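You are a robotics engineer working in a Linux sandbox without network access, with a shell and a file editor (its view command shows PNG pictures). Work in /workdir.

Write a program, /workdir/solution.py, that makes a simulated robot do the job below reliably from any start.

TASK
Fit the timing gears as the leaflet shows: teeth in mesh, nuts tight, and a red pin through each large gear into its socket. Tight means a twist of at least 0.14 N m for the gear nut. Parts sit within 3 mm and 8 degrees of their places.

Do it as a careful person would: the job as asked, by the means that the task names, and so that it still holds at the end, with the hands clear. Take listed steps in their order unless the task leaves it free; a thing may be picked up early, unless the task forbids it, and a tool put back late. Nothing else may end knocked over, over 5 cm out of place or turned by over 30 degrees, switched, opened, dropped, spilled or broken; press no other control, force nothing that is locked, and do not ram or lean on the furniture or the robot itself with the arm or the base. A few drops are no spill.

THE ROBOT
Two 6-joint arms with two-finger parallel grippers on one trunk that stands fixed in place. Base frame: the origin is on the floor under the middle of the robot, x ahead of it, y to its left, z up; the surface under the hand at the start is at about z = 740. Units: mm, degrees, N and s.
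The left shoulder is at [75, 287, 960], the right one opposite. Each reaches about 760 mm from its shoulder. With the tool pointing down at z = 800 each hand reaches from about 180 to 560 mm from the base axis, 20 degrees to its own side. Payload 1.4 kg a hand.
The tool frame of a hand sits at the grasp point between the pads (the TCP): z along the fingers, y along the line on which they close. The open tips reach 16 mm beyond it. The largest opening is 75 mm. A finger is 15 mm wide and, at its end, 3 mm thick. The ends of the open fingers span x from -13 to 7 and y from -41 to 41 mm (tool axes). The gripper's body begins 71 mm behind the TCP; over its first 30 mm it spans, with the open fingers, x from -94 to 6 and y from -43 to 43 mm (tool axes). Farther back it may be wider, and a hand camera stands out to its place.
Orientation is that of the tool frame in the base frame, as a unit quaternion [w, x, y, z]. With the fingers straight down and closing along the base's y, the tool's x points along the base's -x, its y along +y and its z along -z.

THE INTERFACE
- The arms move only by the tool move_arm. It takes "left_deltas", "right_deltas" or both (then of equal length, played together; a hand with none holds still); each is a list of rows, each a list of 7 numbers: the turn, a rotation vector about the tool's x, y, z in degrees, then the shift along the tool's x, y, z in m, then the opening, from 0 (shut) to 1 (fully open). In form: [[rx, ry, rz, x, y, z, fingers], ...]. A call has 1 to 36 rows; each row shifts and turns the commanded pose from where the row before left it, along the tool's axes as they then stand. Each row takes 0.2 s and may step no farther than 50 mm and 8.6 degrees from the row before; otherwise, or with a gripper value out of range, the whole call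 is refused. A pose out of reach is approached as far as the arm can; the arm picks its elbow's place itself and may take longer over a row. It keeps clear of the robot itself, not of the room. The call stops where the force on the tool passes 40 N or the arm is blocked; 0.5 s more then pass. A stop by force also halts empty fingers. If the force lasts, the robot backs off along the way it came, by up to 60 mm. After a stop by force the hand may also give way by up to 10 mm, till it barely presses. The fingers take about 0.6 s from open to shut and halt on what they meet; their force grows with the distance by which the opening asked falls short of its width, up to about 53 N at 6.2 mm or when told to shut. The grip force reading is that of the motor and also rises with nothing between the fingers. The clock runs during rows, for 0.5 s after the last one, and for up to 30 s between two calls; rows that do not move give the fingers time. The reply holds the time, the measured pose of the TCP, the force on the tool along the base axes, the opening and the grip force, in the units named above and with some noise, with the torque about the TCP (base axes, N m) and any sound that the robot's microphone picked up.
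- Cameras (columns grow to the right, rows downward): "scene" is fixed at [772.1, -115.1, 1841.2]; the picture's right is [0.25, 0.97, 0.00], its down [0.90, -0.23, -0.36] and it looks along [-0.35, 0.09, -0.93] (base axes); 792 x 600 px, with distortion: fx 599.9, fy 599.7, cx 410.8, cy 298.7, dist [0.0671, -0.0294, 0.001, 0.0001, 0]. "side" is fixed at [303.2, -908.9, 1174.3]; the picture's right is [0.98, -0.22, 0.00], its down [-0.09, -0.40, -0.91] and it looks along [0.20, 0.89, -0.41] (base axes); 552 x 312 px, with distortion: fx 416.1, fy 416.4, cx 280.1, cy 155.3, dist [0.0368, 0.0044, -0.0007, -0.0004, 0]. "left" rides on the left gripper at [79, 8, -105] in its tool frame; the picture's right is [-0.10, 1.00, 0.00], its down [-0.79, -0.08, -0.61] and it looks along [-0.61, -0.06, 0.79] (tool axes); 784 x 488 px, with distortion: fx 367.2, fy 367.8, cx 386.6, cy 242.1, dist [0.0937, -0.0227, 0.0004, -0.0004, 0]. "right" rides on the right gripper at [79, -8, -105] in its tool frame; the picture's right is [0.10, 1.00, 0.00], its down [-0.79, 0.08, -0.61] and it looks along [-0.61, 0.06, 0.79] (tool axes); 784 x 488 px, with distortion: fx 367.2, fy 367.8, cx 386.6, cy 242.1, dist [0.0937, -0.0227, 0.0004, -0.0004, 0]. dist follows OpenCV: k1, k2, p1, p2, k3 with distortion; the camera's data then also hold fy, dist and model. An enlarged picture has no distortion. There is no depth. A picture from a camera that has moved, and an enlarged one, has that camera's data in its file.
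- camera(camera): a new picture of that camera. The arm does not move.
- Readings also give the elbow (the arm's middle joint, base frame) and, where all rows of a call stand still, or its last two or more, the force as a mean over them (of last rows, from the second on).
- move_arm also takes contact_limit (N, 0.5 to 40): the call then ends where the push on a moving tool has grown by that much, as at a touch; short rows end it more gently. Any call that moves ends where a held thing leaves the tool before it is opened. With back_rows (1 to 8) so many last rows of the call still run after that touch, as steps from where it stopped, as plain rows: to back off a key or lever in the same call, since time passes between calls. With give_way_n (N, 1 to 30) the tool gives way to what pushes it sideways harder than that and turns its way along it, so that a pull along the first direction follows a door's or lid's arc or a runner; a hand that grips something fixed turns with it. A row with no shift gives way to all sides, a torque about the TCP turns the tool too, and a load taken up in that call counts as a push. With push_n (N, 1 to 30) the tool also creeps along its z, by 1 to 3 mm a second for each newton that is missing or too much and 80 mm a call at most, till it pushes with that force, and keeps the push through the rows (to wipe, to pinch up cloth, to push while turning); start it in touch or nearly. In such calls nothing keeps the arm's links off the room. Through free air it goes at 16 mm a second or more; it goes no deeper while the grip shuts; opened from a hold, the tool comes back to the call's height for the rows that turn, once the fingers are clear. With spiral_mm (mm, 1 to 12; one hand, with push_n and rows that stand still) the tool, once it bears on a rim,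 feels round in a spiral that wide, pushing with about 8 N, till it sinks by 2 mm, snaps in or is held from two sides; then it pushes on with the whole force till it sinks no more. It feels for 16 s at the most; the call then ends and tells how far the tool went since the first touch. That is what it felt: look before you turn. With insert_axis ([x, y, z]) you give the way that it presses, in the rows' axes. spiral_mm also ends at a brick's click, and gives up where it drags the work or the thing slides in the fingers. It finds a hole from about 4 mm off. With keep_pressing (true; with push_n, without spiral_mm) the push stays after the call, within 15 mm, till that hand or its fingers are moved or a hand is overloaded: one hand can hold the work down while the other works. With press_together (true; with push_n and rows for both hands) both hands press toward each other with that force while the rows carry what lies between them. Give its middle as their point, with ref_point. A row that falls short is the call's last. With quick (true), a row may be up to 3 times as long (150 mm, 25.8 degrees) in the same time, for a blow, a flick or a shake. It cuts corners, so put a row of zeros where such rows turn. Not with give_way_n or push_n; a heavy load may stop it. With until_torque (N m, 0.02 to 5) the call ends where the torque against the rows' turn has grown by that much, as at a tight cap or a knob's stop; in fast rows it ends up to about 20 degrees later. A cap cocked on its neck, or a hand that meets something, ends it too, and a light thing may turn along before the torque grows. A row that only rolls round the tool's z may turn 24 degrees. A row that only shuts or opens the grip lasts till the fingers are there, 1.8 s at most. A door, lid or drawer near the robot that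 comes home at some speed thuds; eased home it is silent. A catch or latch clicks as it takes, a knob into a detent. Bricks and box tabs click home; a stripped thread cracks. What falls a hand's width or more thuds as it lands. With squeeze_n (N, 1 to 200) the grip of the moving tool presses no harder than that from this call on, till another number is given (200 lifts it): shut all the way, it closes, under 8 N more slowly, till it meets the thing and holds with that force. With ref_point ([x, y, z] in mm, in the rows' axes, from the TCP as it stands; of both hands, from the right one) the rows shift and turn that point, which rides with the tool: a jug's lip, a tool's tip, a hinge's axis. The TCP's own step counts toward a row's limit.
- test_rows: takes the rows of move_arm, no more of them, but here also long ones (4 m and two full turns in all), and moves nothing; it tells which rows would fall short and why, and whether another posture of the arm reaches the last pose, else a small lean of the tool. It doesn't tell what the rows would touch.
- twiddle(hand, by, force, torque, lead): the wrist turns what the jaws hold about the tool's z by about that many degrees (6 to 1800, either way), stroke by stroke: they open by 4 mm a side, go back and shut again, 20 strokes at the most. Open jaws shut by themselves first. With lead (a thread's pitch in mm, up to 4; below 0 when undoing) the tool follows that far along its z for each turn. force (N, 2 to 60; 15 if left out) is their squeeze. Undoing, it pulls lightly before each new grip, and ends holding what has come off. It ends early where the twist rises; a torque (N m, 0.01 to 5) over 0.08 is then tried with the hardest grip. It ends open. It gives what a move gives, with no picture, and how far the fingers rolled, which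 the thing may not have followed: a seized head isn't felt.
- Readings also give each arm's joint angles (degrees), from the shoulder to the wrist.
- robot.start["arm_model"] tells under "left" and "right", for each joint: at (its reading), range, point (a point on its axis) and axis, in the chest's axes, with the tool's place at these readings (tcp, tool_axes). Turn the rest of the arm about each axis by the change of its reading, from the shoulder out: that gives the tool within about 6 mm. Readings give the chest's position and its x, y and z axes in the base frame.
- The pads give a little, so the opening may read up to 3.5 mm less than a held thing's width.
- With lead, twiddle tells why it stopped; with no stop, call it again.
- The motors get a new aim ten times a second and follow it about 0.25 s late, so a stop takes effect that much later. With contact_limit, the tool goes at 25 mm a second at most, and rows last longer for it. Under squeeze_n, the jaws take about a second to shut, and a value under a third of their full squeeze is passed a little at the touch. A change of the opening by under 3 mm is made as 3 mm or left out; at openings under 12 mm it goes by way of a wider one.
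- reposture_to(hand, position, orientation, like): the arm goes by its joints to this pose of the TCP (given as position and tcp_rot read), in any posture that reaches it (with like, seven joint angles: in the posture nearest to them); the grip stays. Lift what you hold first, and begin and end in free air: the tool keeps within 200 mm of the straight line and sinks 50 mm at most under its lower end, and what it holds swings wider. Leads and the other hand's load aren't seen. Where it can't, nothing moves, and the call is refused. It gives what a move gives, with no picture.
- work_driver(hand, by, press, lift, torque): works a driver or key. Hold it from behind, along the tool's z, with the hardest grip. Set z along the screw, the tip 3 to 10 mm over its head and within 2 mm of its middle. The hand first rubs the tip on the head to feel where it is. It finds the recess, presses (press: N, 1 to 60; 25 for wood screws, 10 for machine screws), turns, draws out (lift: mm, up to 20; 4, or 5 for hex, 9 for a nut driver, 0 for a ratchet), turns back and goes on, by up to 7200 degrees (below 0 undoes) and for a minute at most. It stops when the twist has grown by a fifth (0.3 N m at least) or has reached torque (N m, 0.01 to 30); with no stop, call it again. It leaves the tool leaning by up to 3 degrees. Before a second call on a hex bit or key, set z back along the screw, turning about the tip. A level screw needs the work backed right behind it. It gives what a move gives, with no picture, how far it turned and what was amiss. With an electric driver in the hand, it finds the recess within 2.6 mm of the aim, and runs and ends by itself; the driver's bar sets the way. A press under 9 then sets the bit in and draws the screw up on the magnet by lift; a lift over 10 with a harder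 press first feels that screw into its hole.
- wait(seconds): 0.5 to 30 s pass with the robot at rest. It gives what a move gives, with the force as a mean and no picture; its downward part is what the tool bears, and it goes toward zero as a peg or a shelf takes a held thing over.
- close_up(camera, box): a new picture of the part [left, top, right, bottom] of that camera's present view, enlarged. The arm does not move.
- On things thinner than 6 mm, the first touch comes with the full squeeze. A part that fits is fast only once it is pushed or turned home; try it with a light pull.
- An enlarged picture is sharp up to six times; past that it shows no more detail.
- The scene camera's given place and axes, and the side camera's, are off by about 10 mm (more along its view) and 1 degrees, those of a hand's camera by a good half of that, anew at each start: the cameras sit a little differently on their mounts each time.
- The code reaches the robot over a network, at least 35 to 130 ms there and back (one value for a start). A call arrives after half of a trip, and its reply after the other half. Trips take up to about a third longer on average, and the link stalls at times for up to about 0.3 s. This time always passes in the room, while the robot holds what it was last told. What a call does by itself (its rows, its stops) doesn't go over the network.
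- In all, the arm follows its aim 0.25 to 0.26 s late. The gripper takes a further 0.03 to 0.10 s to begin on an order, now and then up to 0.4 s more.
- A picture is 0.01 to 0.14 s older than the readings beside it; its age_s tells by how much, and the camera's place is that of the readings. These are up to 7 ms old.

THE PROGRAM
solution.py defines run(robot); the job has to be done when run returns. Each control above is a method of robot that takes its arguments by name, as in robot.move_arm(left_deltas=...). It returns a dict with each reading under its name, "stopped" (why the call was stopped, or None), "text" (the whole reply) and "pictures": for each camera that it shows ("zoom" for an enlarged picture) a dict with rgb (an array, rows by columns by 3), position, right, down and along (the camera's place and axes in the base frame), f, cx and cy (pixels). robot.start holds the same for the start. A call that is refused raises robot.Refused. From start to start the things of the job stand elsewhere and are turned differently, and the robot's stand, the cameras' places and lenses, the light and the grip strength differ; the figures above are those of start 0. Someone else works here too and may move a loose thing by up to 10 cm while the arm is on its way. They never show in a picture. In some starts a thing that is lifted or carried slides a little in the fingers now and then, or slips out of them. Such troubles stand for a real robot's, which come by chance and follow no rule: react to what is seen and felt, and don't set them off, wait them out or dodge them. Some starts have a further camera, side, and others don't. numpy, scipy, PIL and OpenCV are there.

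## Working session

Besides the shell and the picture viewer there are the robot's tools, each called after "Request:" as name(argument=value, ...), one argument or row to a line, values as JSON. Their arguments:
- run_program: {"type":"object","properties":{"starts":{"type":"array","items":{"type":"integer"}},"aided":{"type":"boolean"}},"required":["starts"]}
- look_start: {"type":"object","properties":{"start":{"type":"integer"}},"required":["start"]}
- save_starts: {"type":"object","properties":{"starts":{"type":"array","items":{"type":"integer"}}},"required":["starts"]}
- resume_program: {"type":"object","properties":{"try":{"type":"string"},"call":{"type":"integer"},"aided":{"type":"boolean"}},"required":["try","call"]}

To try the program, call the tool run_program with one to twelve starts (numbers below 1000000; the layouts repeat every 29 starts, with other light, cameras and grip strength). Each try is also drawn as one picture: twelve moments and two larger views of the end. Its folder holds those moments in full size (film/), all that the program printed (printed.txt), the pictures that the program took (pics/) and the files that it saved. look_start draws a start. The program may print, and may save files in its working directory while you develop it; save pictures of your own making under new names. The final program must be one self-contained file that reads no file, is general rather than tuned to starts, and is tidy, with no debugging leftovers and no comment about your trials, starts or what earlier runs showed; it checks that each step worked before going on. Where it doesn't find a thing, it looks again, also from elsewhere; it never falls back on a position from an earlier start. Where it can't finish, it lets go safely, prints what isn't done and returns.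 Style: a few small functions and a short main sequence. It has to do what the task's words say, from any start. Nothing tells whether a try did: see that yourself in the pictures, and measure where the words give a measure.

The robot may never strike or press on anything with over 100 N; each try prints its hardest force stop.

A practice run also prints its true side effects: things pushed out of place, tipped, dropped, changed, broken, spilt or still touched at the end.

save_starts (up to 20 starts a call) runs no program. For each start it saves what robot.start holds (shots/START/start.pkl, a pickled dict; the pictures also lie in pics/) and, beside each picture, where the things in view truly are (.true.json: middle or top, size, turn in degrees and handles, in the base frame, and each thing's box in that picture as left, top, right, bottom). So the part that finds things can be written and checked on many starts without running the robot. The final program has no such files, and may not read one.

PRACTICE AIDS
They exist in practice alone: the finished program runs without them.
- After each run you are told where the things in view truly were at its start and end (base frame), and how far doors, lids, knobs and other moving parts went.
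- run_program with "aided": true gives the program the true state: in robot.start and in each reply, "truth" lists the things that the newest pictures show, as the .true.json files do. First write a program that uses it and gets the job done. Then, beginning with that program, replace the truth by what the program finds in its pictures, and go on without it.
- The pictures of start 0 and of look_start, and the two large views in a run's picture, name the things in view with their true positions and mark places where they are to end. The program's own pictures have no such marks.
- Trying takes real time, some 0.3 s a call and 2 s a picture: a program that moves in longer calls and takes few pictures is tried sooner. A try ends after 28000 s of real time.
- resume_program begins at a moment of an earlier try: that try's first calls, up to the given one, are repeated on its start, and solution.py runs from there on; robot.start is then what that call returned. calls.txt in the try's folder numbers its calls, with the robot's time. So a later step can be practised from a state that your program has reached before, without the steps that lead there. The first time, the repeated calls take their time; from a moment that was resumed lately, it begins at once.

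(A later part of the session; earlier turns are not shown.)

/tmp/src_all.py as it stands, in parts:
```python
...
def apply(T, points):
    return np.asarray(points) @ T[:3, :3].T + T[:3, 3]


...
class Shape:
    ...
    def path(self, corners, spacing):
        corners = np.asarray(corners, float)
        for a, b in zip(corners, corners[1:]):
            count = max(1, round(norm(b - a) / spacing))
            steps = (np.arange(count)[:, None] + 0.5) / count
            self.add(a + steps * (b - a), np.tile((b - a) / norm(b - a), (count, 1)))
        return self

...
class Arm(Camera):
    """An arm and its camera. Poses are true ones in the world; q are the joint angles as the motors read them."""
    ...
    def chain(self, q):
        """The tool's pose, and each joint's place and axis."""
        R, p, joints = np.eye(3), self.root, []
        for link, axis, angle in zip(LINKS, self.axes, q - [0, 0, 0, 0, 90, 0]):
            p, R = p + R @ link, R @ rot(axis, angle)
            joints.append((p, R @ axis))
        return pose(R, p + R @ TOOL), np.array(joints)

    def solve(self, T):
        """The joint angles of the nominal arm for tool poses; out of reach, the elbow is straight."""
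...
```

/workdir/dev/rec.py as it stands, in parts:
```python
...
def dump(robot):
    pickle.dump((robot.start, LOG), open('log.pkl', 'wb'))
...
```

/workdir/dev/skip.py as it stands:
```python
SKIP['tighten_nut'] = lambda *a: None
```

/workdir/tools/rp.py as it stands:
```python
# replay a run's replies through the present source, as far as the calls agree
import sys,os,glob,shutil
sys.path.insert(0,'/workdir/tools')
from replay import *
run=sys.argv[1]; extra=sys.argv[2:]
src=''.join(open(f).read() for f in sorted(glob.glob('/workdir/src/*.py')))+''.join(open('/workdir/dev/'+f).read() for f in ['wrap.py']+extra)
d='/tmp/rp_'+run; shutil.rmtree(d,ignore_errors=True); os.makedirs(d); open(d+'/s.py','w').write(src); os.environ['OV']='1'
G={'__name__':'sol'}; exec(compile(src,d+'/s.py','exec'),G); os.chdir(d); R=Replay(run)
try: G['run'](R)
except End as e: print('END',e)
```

```bash
cd /workdir && sed -n 1,400p runs/020_start0/log.txt | cut -c1-200 | awk 'NR>60' | head -230
```

```text
[78 t94]   case left 0.84 innov [-0.28  0.25  0.28]
[78 t94]   height_seen off [-2.07  1.45] z 41.2 tilt [-0.14  0.  ] yaw 0.0
[78 t94]   > feel_in left
[80 t101]    !! the left tool went since the first touch: [3.0, -1.8, -24.6] / stopped in row 3 (left hand): it sank and bears again, or is held from two sides; the commanded pose is now the measured 
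[81 t101]   held 0.85 moved [ 0.13  0.   -0.21  0.01  0.09 -0.  ]
[82 t101]   case left 0.84 innov [ 0.15  0.42 -0.22]
[82 t101]   height_seen off [ 0.75 -0.4 ] z 17.0 tilt [-0.33  0.36] yaw 0.0
[82 t101]  > drive_home  left (494.8 30.7 17.6 y0.4 t0.0)
[83 t102]   press 1.5 True at (1.0 -0.6 17.3 y0.1 t0.3) F [-0.7, 1.0, 1.5]
[84 t102]   held 0.82 moved [-0.07 -0.    0.09  0.   -0.05 -0.  ]
[85 t102]   case left 0.83 innov [-0.06 -0.1  -0.06]
[85 t102]   height_seen off [ 0.88 -0.39] z 16.9 tilt [-0.29  0.24] yaw 0.1
[85 t102]  > leave  left bush 
[89 t107]   case left 0.86 innov [ 0.04  0.11 -0.1 ]
[90 t107]   inspect left bush@(495.3 30.6 16.8 y0.5 t0.2) 0.79 case:(0.5 -0.1 16.8 y0.1 t0.2)
[90 t107]  ===== 2 fit_gear cam real 116 cpu 10
[90 t107]  > bring  large gear 
[90 t107]   plan_move left pick (510.2 258.1 30.3 y-8.9 t164.0) goal (520.4 102.8 17.6 y66.6 t0.0) tool (516.8 103.0 47.9 y-3.4 t164.0) direct True
[92 t110]   inspect left large gear@(514.8 259.2 -0.0 y60.9 t0.0) 0.94
[92 t110]   plan_move left pick (511.2 259.7 30.3 y-9.1 t164.0) goal (520.4 102.8 17.6 y66.6 t0.0) tool (516.8 103.0 47.9 y-3.4 t164.0) direct True
[94 t111]   inspect left large gear@(514.8 259.5 0.0 y61.0 t0.0) 0.95
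[96 t113]   inspect left large gear@(515.1 259.3 0.0 y61.0 t0.1) 0.94
[98 t116]   grasp_part width 29.2 off [ 0.99 -0.2  -0.53  0.14  0.2   0.05]
[100 t118]   held 0.87 moved [-1.27  0.07  0.47 -0.16 -0.1  -0.06]
[102 t121]   held 0.82 moved [-0.02  0.01  0.03  0.02  0.01 -0.02]
[103 t121]   case left 0.85 innov [-0.35 -1.62  0.79]
[103 t121]  > enter  left (520.4 102.8 17.6 y66.6 t0.0) 62.00 1.50
[105 t122]   held 0.81 moved [ 0.02 -0.01  0.   -0.    0.02 -0.  ]
[106 t122]   case left 0.82 innov [ 0.01  0.49 -0.18]
[106 t122]   height_seen off [-1.5   1.36] z 66.7 tilt [ 0.61 -0.23] yaw 0.1
[108 t125]   press 1.5 True at (22.1 73.7 43.2 y66.2 t1.9) F [0.1, -0.7, 0.1]
[108 t125]  > enter  left (520.4 102.8 17.6 y66.6 t0.0) 42.10 1.00
[110 t126]   held 0.90 moved [-0.18  0.02 -0.08 -0.27 -2.   -0.57]
[111 t126]   case left 0.80 innov [0.3  0.26 0.09]
[111 t126]   height_seen off [-2.26  2.04] z 42.2 tilt [-0.95 -0.55] yaw 0.6
[117 t132]   press 1.5 True at (26.6 72.1 28.8 y66.4 t0.4) F [1.2, 0.0, -3.9]
[117 t132]  > drive_home  left (520.4 102.8 17.6 y66.6 t0.0)
[118 t134]   press 1.5 True at (26.5 72.0 17.9 y66.3 t0.4) F [2.6, -2.0, 2.9]
[119 t134]   held 0.89 moved [-0.07 -0.02 -0.36 -0.   -0.45 -1.62]
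[120 t134]   case left 0.79 innov [-0.28 -0.07 -0.24]
[120 t134]   height_seen off [0.22 0.23] z 17.5 tilt [-0.07  0.14] yaw 1.5
[120 t134]  > leave  left cam 
[124 t138]   case left 0.80 innov [-0.07 -0.03 -0.15]
[125 t138]   inspect left large gear@(520.5 103.1 17.4 y68.3 t0.1) 0.87 case:(26.2 72.2 17.4 y67.9 t0.1)
[127 t140]  case left 0.85 innov [ 1.04  0.68 -0.14]
[128 t140]  inspect left large gear@(520.5 103.0 17.2 y68.3 t0.1) 0.92 case:(26.2 72.1 17.2 y67.9 t0.1)
[128 t140]  see_gears timing [np.float64(1.7)]
[128 t140]  ===== 3 fit_gear idler real 158 cpu 12
[128 t140]  > bring  idler gear 
[128 t140]   plan_move left pick (462.4 500.8 30.3 y26.8 t164.0) goal (494.8 30.7 17.6 y-60.0 t0.0) tool (492.0 33.1 47.9 y-40.0 t164.0) direct True
[130 t145]   inspect left idler gear@(466.7 506.7 0.1 y6.4 t0.0) 0.86
[130 t145]   plan_move left pick (463.5 505.1 30.4 y26.4 t164.0) goal (494.8 30.7 17.6 y-60.0 t0.0) tool (492.0 33.1 47.9 y-40.0 t164.0) direct True
[132 t146]   inspect left idler gear@(465.9 507.6 0.2 y6.6 t0.0) 0.86
[134 t147]   inspect left idler gear@(466.0 507.8 0.3 y6.7 t0.1) 0.86
[138 t152]   grasp_part width 32.8 off [ 0.71  0.27  0.66 -0.16 -0.13 -0.07]
[140 t154]   held 0.89 moved [-1.42 -0.01 -1.49  0.03 -0.19  0.15]
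[142 t158]   held 0.86 moved [-0.04 -0.01  0.08  0.01 -0.03  0.03]
[143 t158]   case left 0.91 innov [ 0.42 -0.53  0.35]
[143 t158]  > enter  left (494.8 30.7 17.6 y-60.0 t0.0) 62.00 1.50
[145 t160]   held 0.87 moved [ 0.01  0.01 -0.04 -0.    0.02 -0.01]
[146 t160]   case left 0.91 innov [0.38 0.39 0.06]
[146 t160]   height_seen off [1.19 3.02] z 67.2 tilt [ 0.01 -0.26] yaw 0.2
[148 t162]   press 1.5 True at (-5.3 3.4 43.2 y-60.3 t2.1) F [-0.3, 1.3, -0.9]
[148 t162]  > enter  left (494.8 30.7 17.6 y-60.0 t0.0) 42.10 1.00
[150 t163]   held 0.90 moved [-0.02 -0.01 -0.03  0.02 -0.57  0.05]
[151 t163]   case left 0.86 innov [ 0.67  0.66 -0.21]
[151 t163]   height_seen off [-1.84  2.73] z 42.8 tilt [ 0.09 -0.  ] yaw 0.0
[155 t168]   press 1.5 True at (-1.8 1.6 40.1 y-60.4 t0.8) F [-0.4, 0.0, 4.0]
[156 t168]   held 0.90 moved [-0.18  0.   -0.06  0.51 -3.15  0.57]
[157 t168]   case left 0.88 innov [ 0.13 -0.27  0.38]
[157 t168]   height_seen off [-1.05  1.3 ] z 40.6 tilt [-1.73  1.82] yaw -0.7
[157 t168]   > feel_in left
[159 t186]    !! the left tool went since the first touch: [1.6, -1.1, -7.0]
[160 t186]   held 0.92 moved [ 0.05  0.01 -0.03  0.02 -0.18  0.03]
[161 t186]   case left 0.85 innov [-0.47 -1.48  0.49]
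[161 t186]   height_seen off [ 0.79 -0.37] z 33.7 tilt [-2.26  3.35] yaw -1.2
[161 t186]  > drive_home  left (494.8 30.7 17.6 y-60.0 t0.0)
[162 t188]   press 1.5 True at (0.7 0.2 30.0 y-60.6 t0.5) F [-2.3, 1.4, 10.2]
[163 t188]   held 0.89 moved [-0.02 -0.01  0.03 -0.   -0.02  0.  ]
[164 t188]   case left 0.87 innov [ 0.   -0.6   0.91]
[164 t188]   height_seen off [ 0.71 -0.19] z 30.8 tilt [0.33 0.21] yaw -0.4
[165 t192]   press 2 True at (1.2 0.1 25.4 y-60.9 t0.4) F [-2.5, -0.9, 8.6]
[166 t192]   held 0.92 moved [ 0.01 -0.01  0.   -0.05 -0.02  0.  ]
[167 t192]   case left 0.87 innov [-0.2  -0.32  0.16]
[167 t192]   height_seen off [ 1.09 -0.04] z 25.5 tilt [ 0.24 -0.04] yaw -0.6
[168 t197]   press 3 True at (1.3 0.2 18.6 y-60.8 t0.2) F [-4.1, 0.4, 6.2]
[169 t197]   held 0.91 moved [ 0.02  0.01 -0.05  0.02 -0.02  0.  ]
[170 t197]   case left 0.85 innov [ 0.11 -0.5  -0.04]
[170 t197]   height_seen off [ 1.13 -0.03] z 18.6 tilt [0.12 0.05] yaw -0.6
[170 t197]  > leave  left idler 
[174 t201]   case left 0.86 innov [ 0.45  0.31 -0.45]
[175 t201]   inspect left idler gear@(495.4 30.8 18.2 y-61.0 t0.2) 0.88 case:(0.7 0.1 18.2 y-61.3 t0.2)
[178 t204]  case left 0.84 innov [ 0.89  0.66 -0.03]
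[179 t204]  inspect left large gear@(520.8 103.2 17.0 y70.8 t0.1) 0.91 case:(26.5 72.3 17.0 y70.4 t0.1)
[180 t204]  inspect left idler gear@(495.3 30.9 18.2 y-61.0 t0.2) 0.86 case:(0.5 0.1 18.2 y-61.4 t0.2)
[180 t204]  see_gears timing [np.float64(4.1)]
[180 t204]  ===== 4 fit_gear pump real 265 cpu 15
[180 t204]  > bring  large gear 
[180 t204]   plan_move right pick (602.1 -204.9 30.2 y5.5 t156.0) goal (521.3 -41.0 17.6 y-70.4 t0.0) tool (517.9 -45.1 47.8 y49.6 t156.0) direct True
[183 t217]   inspect right large gear@(610.0 -207.1 -0.1 y-114.5 t0.0) 0.86
[183 t217]   plan_move right pick (604.6 -207.6 30.1 y5.5 t156.0) goal (521.3 -41.0 17.6 y-70.4 t0.0) tool (517.9 -45.1 47.8 y49.6 t156.0) direct True
[185 t218]   inspect right large gear@(609.6 -206.3 -0.1 y-114.4 t0.1) 0.86
[187 t221]   inspect right large gear@(609.0 -204.9 -0.1 y-114.5 t0.1) 0.88
[190 t225]   grasp_part width 29.5 off [-0.5  -0.48 -0.13  0.32  0.22 -0.12]
[192 t227]   held 0.86 moved [ 0.45 -0.01  0.02  0.2  -0.11 -0.07]
[194 t230]   held 0.85 moved [ 0.04  0.   -0.1  -0.03 -0.   -0.02]
[195 t230]   case right 0.78 innov [-0.08 -1.08 -0.92]
[195 t230]  > enter  right (521.3 -41.0 17.6 y-70.4 t0.0) 62.00 1.50
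[197 t232]   held 0.85 moved [ 0.01 -0.    0.01  0.02  0.01 -0.01]
[198 t232]   case right 0.80 innov [-0.29  0.28  0.18]
[198 t232]   height_seen off [-3.16 -0.17] z 67.4 tilt [1.22 0.24] yaw -0.2
[202 t236]   press 1.5 True at (22.4 -74.5 42.1 y-70.6 t1.8) F [0.7, 0.9, 0.7]
[202 t236]  > enter  right (521.3 -41.0 17.6 y-70.4 t0.0) 42.10 1.00
[204 t237]   held 0.84 moved [-0.13 -0.01  0.02  0.09 -1.74  0.04]
[205 t237]   case right 0.79 innov [-0.02 -0.3  -0.13]
[205 t237]   height_seen off [-2.49 -0.36] z 42.4 tilt [ 0.2  -0.83] yaw 0.0
[210 t242]   press 1.5 True at (26.2 -72.2 23.6 y-70.7 t0.9) F [1.5, 1.1, -4.0]
[210 t242]  > drive_home  right (521.3 -41.0 17.6 y-70.4 t0.0)
[211 t244]   press 1.5 True at (26.1 -72.0 17.4 y-70.7 t0.8) F [-0.3, 0.5, 2.7]
[212 t244]   held 0.83 moved [-0.07  0.   -0.15  0.23 -0.53 -0.09]
[213 t244]   case right 0.74 innov [-0.35 -0.35  0.09]
[213 t244]   height_seen off [-0.19 -0.05] z 17.9 tilt [ 0.43 -0.02] yaw -0.1
[213 t244]  > leave  right pump 
[217 t248]   case right 0.80 innov [-0.17  0.21 -0.35]
[218 t248]   inspect right large gear@(521.3 -40.9 17.4 y-70.4 t0.3) 0.83 case:(26.1 -71.8 17.4 y-70.8 t0.3)
[220 t250]  case right 0.83 innov [ 0.18  0.11 -0.64]
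[221 t250]  inspect right large gear@(520.7 103.3 17.3 y70.6 t0.1) 0.83 case:(26.4 72.4 17.3 y70.3 t0.1)
[222 t250]  inspect right idler gear@(495.4 31.0 18.3 y-61.0 t0.1) 0.90 case:(0.6 0.3 18.3 y-61.4 t0.1)
[223 t250]  inspect right large gear@(521.4 -41.1 17.1 y-70.4 t0.2) 0.80 case:(26.1 -72.0 17.1 y-70.8 t0.2)
[223 t250]  see_gears timing [np.float64(4.0), np.float64(1.9)]
[223 t250]  ===== 5 fit_gear crank real 310 cpu 18
[223 t250]  > bring  crank gear 
[223 t250]   plan_move left pick (355.3 401.6 30.1 y39.5 t172.0) goal (439.2 30.4 17.6 y-53.0 t0.0) tool (437.4 30.8 47.7 y-13.0 t172.0) direct True
[226 t262]   inspect left crank gear@(357.1 408.0 0.0 y-0.6 t0.0) 0.88
[226 t262]   plan_move left pick (355.7 406.9 30.1 y39.4 t172.0) goal (439.2 30.4 17.6 y-53.0 t0.0) tool (437.4 30.8 47.7 y-13.0 t172.0) direct True
[228 t263]   inspect left crank gear@(356.8 407.5 0.1 y-0.6 t0.0) 0.88
[230 t265]   inspect left crank gear@(357.5 407.8 0.1 y-0.6 t0.0) 0.74
[237 t272]   grasp_part width 28.5 off [-0.75  1.94 -0.15 -1.47 -0.51 -0.13]
[239 t274]   held 0.83 moved [ 0.3   0.02 -0.6   0.81  0.21  0.96]
[241 t278]   held 0.71 moved [-0.05 -0.02  0.06  0.23 -0.09  0.13]
[242 t278]   case left 0.83 innov [ 0.27 -0.37  0.11]
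[242 t278]  > enter  left (439.2 30.4 17.6 y-53.0 t0.0) 62.00 1.50
[244 t279]   held 0.69 moved [ 0.11  0.01 -0.16 -0.02  0.06  0.06]
[244 t279]   held 0.69 moved [ 0.11  0.01 -0.17 -0.02  0.06  0.06]
[245 t279]   case left 0.84 innov [0.71 0.77 0.18]
[245 t279]   height_seen off [4.15 0.55] z 63.9 tilt [-0.17 -1.03] yaw 0.2
[251 t285]   press 1.5 True at (-56.5 3.3 54.7 y-53.1 t2.0) F [-0.7, 0.7, -1.4]
[251 t285]  > enter  left (439.2 30.4 17.6 y-53.0 t0.0) 42.10 1.00
[253 t286]   held 0.66 moved [-0.04 -0.01  0.09 -0.13 -0.05 -0.  ]
[253 t286]   held 0.66 moved [-0.04 -0.01  0.09 -0.14 -0.05 -0.01]
[254 t286]   case left 0.86 innov [0.72 0.58 0.29]
[254 t286]   height_seen off [1.13 2.99] z 48.2 tilt [ 0.07 -1.55] yaw 0.4
[260 t292]   press 1.5 True at (-56.5 3.0 42.1 y-53.0 t1.4) F [1.3, 0.8, 5.4]
[261 t292]   held 0.67 moved [-0.01 -0.   -0.05  0.13 -1.08  0.34]
[261 t292]   held 0.68 moved [-0.02 -0.01 -0.05  0.16 -1.1   0.36]
[262 t292]   case left 0.88 innov [0.24 0.09 0.08]
[262 t292]   height_seen off [-0.35  3.18] z 42.0 tilt [-0.97 -1.13] yaw 0.0
[262 t292]   > feel_in left
[264 t311]    !! the left tool went since the first touch: [0.3, -2.5, -13.9] / stopped in row 3 (left hand): it sank and bears again, or is held from two sides; the commanded pose is now the measured
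[265 t311]   held 0.70 moved [ 0.02  0.02 -0.06  0.08 -0.35  0.27]
[265 t311]   held 0.70 moved [ 0.02  0.02 -0.07  0.1  -0.35  0.29]
[266 t311]   case left 0.85 innov [-0.55 -1.03 -0.16]
[266 t311]   height_seen off [0.57 0.4 ] z 28.6 tilt [-2.64 -1.38] yaw -0.9
[266 t311]  > drive_home  left (439.2 30.4 17.6 y-53.0 t0.0)
[267 t313]   press 1.5 True at (-56.4 -1.6 17.7 y-52.8 t1.2) F [0.2, 0.4, -0.1]
[268 t313]   held 0.72 moved [-0.06 -0.03  0.11  0.05  0.13  0.08]
[269 t313]   case left 0.81 innov [1.18 1.48 0.16]
[269 t313]   height_seen off [0.46 0.19] z 17.7 tilt [-0.68 -1.31] yaw 0.6
[269 t313]  > leave  left crank 
[273 t318]   case left 0.88 innov [ 0.22 -0.05 -0.05]
[274 t318]   inspect left crank gear@(439.4 30.2 17.3 y-52.6 t0.1) 0.72 case:(-55.4 -0.1 17.3 y-53.0 t0.1)
[276 t320]  case left 0.88 innov [ 0.83  0.36 -0.66]
[277 t320]  inspect left large gear@(521.0 103.6 17.0 y70.8 t0.1) 0.92 case:(26.8 72.7 17.0 y70.4 t0.1)
[278 t320]  inspect left idler gear@(495.7 31.2 18.1 y-60.9 t0.2) 0.93 case:(0.9 0.5 18.1 y-61.3 t0.2)
[279 t320]  inspect left large gear@(521.7 -41.1 17.0 y-70.4 t0.0) 0.86 case:(26.4 -72.0 17.0 y-70.8 t0.0)
[279 t320]  see_gears timing [np.float64(4.2), np.float64(2.0)]
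[279 t320]  ===== 6 fit_washer cam real 402 cpu 20
[279 t320]  > bring  washer 
[279 t320]   plan_move left pick (475.9 -178.7 25.2 y-50.0 t143.9) goal (520.4 102.8 47.1 y30.4 t0.0) tool (513.0 105.4 61.1 y-19.6 t145.0) direct True
[281 t323]   inspect left washer@(482.2 -185.7 10.4 y0.0 t1.5) 0.79
[281 t323]   plan_move right pick (474.8 -187.4 24.5 y10.0 t145.7) goal (520.4 102.8 47.1 y30.4 t0.0) tool (514.4 97.8 61.1 y40.4 t145.0) direct True
[284 t337]   inspect right washer@(482.8 -185.8 9.8 y0.0 t1.5) 0.81
[286 t339]   inspect right washer@(482.3 -185.2 10.5 y0.0 t1.1) 0.73
[288 t342]   grasp_part width 26.5 off [ 0.78 -0.5   0.19 -0.11  0.28  0.28]
[290 t344]   held 0.91 moved [-1.28  0.11  0.03  0.12 -0.72 -0.08]
[292 t347]   held 0.87 moved [-0.25  0.12  0.37  0.06 -0.11 -0.04]
[293 t347]   case right 0.68 innov [-0.47 -1.51 -1.77]
[293 t347]  > enter  right (520.4 102.8 47.1 y30.4 t0.0) 62.00 1.00
[295 t349]   held 0.92 moved [-0.21  0.03  0.29 -0.01 -0.11  0.01]
[296 t349]   case right 0.74 innov [-0.61 -0.08 -0.57]
[296 t349]   height_seen off [-0.3   1.22] z 66.7 tilt [ 0.2  -0.15] yaw 0.1
[302 t355]   press 1.5 True at (25.8 72.3 60.7 y30.0 t0.5) F [-1.0, -0.3, 5.1]
[303 t355]   held 0.84 moved [-0.06  0.03  0.02  0.33 -2.66 -0.22]
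[304 t355]   case right 0.71 innov [ 0.55 -1.03 -0.48]
[304 t355]   height_seen off [ 0.44 -0.2 ] z 60.7 tilt [-2.5  -1.91] yaw -0.1
[304 t355]   > feel_in right
[306 t375]    !! the right tool went since the first touch: [-0.2, 0.1, 0.0]
[307 t375]   held 0.73 moved [-0.05 -0.    0.11  0.02  0.24 -0.01]
[308 t375]   case right 0.77 innov [ 0.55 -0.19  0.26]
[308 t375]   height_seen off [3.06 2.28] z 44.9 tilt [-3.68 -2.76] yaw -0.9
[309 t377]  press 0.5 True at (28.3 74.7 44.3 y30.6 t1.2) F [-2.4, -3.0, 4.0]
[309 t377]  > leave  right cam washer 
[313 t381]   case right 0.83 innov [ 0.35 -1.65 -1.8 ]
[314 t381]   poor fit 0.34 (520.4 102.8 42.1 y31.0 t0.0)
[314 t381]   TROUBLE in inspect the washer is not where it should be
[314 t381]  FAILED the washer is not where it should be
[314 t381]  > free_hands 
[316 t390]  > search 
[316 t390]   > survey 
[317 t390]    inspect scene pin@(412.5 -140.3 -0.0 y0.0 t0.0) 0.88
[318 t390]    inspect scene pin@(715.8 -418.5 -0.0 y-8.5 t0.0) 0.81
[319 t390]    inspect scene washer@(520.9 103.1 42.1 y31.0 t0.6) 0.72 case:(26.7 72.2 42.1 y30.6 t0.6)
[320 t390]    inspect scene washer@(482.5 -352.0 11.2 y0.0 t2.9) 0.88
[321 t390]    inspect scene washer@(481.9 -240.3 11.4 y0.0 t2.7) 0.88
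[322 t390]    inspect scene washer@(482.2 -296.1 11.4 y0.0 t2.7) 0.90
[323 t390]    inspect scene nut@(424.3 -286.2 -0.0 y52.7 t0.0) 0.80
[324 t390]    inspect scene nut@(376.2 -185.9 -0.0 y50.7 t0.0) 0.83
[325 t390]    inspect scene nut@(443.4 -403.8 -0.0 y51.6 t0.0) 0.80
[326 t390]    inspect scene nut@(718.8 -203.0 -0.0 y12.7 t0.0) 0.73
[334 t390]   survey missing [] clutter 438 places 168 shades [np.float64(1.59), np.float64(0.67)]
[334 t390]  > bring  washer 
[334 t390]   plan_move left pick (517.5 104.1 56.9 y-19.0 t164.2) goal (520.4 102.8 47.1 y30.4 t0.0) tool (517.0 104.0 61.9 y-19.6 t164.0) direct True
[337 t402]   inspect left washer@(522.9 103.9 41.1 y30.9 t1.9) 0.65 case:(28.7 73.0 41.1 y30.5 t1.9)
[337 t402]   plan_move left pick (519.8 103.7 56.0 y0.9 t165.8) goal (520.4 102.8 47.1 y10.4 t0.0) tool (517.0 104.0 61.9 y-19.6 t164.0) direct True
[339 t404]   inspect left washer@(522.1 104.0 40.7 y30.9 t0.1) 0.67 case:(27.9 73.1 40.7 y30.6 t0.1)
[341 t405]   inspect left washer@(522.4 103.4 41.2 y30.9 t1.7) 0.68 case:(28.2 72.5 41.2 y30.5 t1.7)
[344 t409]   grasp_part width 28.8 off [ 0.44  0.38 -0.15 -0.21  0.27  0.2 ]
[346 t410]   held 0.74 moved [-0.05  0.06  0.66 -0.06 -1.22  0.02]
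[349 t413]   held 0.52 moved [ 0.54  0.08 -0.19 -0.03 -1.4   0.01]
[349 t413]   held 0.51 moved [ 0.71  0.09 -0.47 -0.13 -1.23  0.03]
```

View /workdir/start0/pics/000_scene.png

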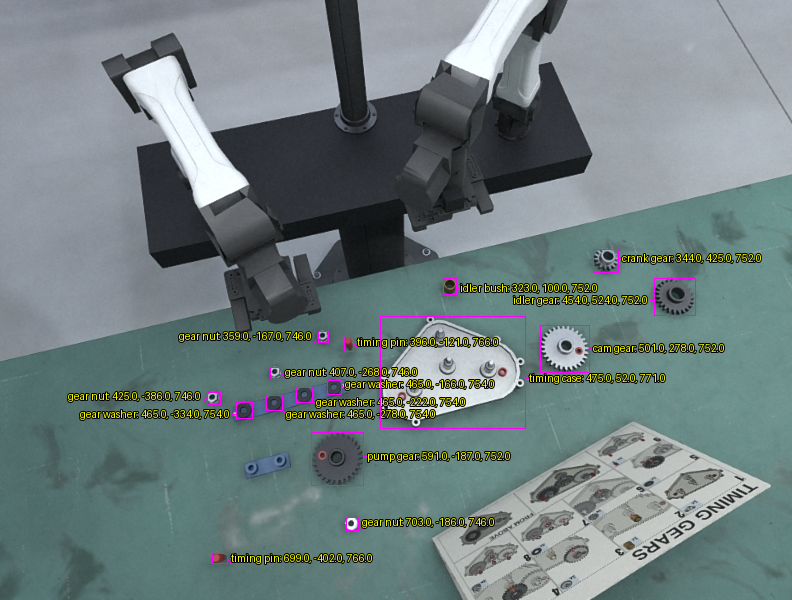

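```bash
cd /workdir && cat tools/replay.py; cat > dev/fol.py <<'E'
FOL=[]
_follow=Arm.follow
def _f(arm,path,free=True,rest=0,**o):
    q0=arm.q.copy(); d0=arm.droop.copy(); import inspect as I
    who=[f.function for f in I.stack()[1:5]]
    r=_follow(arm,path,free,rest,**o)
    FOL.append(dict(n=DEV['n'],arm=arm.name,q0=q0,path=np.array(path),q=arm.q.copy(),aim=arm.solve(arm.order),free=free,done=r,load=arm.load,droop=d0,who=who,err=(arm.chain(arm.q)[0]-arm.chain(path[-1])[0])[:3,3],tip=apply(arm.chain(arm.q)[0],12*Z)-apply(arm.chain(path[-1])[0],12*Z)))
    pickle.dump(FOL,open('fol.pkl','wb'))
    return r
Arm.follow=_f
E
(python3 tools/rp.py 020_start0 skip.py fol.py > /tmp/o1.txt 2>&1 &); python3 tools/rp.py 020_start5 skip.py fol.py | tail -3; sleep 25; tail -3 /tmp/o1.txt
```

```text
import sys,glob,pickle,os,copy,io,contextlib
import numpy as np
from PIL import Image
class End(BaseException): pass
class Replay:
    class Refused(Exception): pass
    def __init__(s,run):
        s.start,s.log=pickle.load(open(f'/workdir/runs/{run}/log.pkl','rb')); s.k=0
        n=sum(l[0]=='close_up' for l in s.log); files=sorted(glob.glob(f'/workdir/runs/{run}/pics/*_zoom.png'),key=lambda f:int(os.path.basename(f).split('_')[0]))[-n:] if n else []
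        s.files=dict(zip([k for k,l in enumerate(s.log) if l[0]=='close_up'],files))
    def picture(s,k): return {**s.log[k][3]['pictures']['zoom'],'rgb':np.array(Image.open(s.files[k]).convert('RGB'))}
    def __getattr__(s,name):
        def g(**kw):
            if s.k>=len(s.log) or s.log[s.k][0]!=name: raise End(s.k)
            r=dict(s.log[s.k][3])
            if name=='close_up': r['pictures']={'zoom':s.picture(s.k)}
            s.k+=1; return r
        return g
def replay(run,src=None,patch=None,quiet=True):
    G={'__name__':'sol'}; f=src or f'/workdir/runs/{run}/solution.py'; exec(compile(open(f).read(),f,'exec'),G)
    os.makedirs('/tmp/rp',exist_ok=True); os.chdir('/tmp/rp'); R=Replay(run); G['dump']=lambda r:None
    if patch: patch(G,R)
    with contextlib.redirect_stdout(io.StringIO() if quiet else sys.stdout):
        try: G['run'](R)
        except End as e: print('END',e,file=sys.stderr)
        except Exception as e:
            if not quiet: raise
            print('EXC',repr(e),file=sys.stderr)
    return G,R
def fits(run):
    out=[]
    def patch(G,R):
        f=G['View'].fit
        def g(view,shape,M,spread,screen=None):
            r=f(view,shape,M,spread,screen); name=next((k for k,v in G['KINDS'].items() if v.shape is shape),'other')
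            keep=None
            out.append(dict(run=run,k=R.k-1,name=name,score=r[0],M=r[1],M0=M,spread=spread,covered=np.packbits(view.covered),screen=screen is not None)); return r
        G['View'].fit=g
    replay(run,patch=patch); pickle.dump(out,open(f'/workdir/runs/{run}/fits.pkl','wb')); return out
if __name__=='__main__':
    for r in sys.argv[1:]: print(r,len(fits(r)))
T3[334] the idler gear is not in the grip
Stopped because the idler gear is not in the grip. Not done: fit gear idler, fit gear pump, fit gear crank, fit washer cam, fit washer idler, fit washer pump, fit washer crank, start nut cam, tighten nut cam, start nut idler, tighten nut idler, start nut pump, tighten nut pump, start nut crank, tighten nut crank, fit pin cam, fit pin pump.
end 4 calls 338 real 48
T6[672] the washer is not where it should be
Stopped because the washer is not where it should be. Not done: fit washer cam, fit washer idler, fit washer pump, fit washer crank, start nut cam, tighten nut cam, start nut idler, tighten nut idler, start nut pump, tighten nut pump, start nut crank, tighten nut crank, fit pin cam, fit pin pump.
end 7 calls 674 real 63
```

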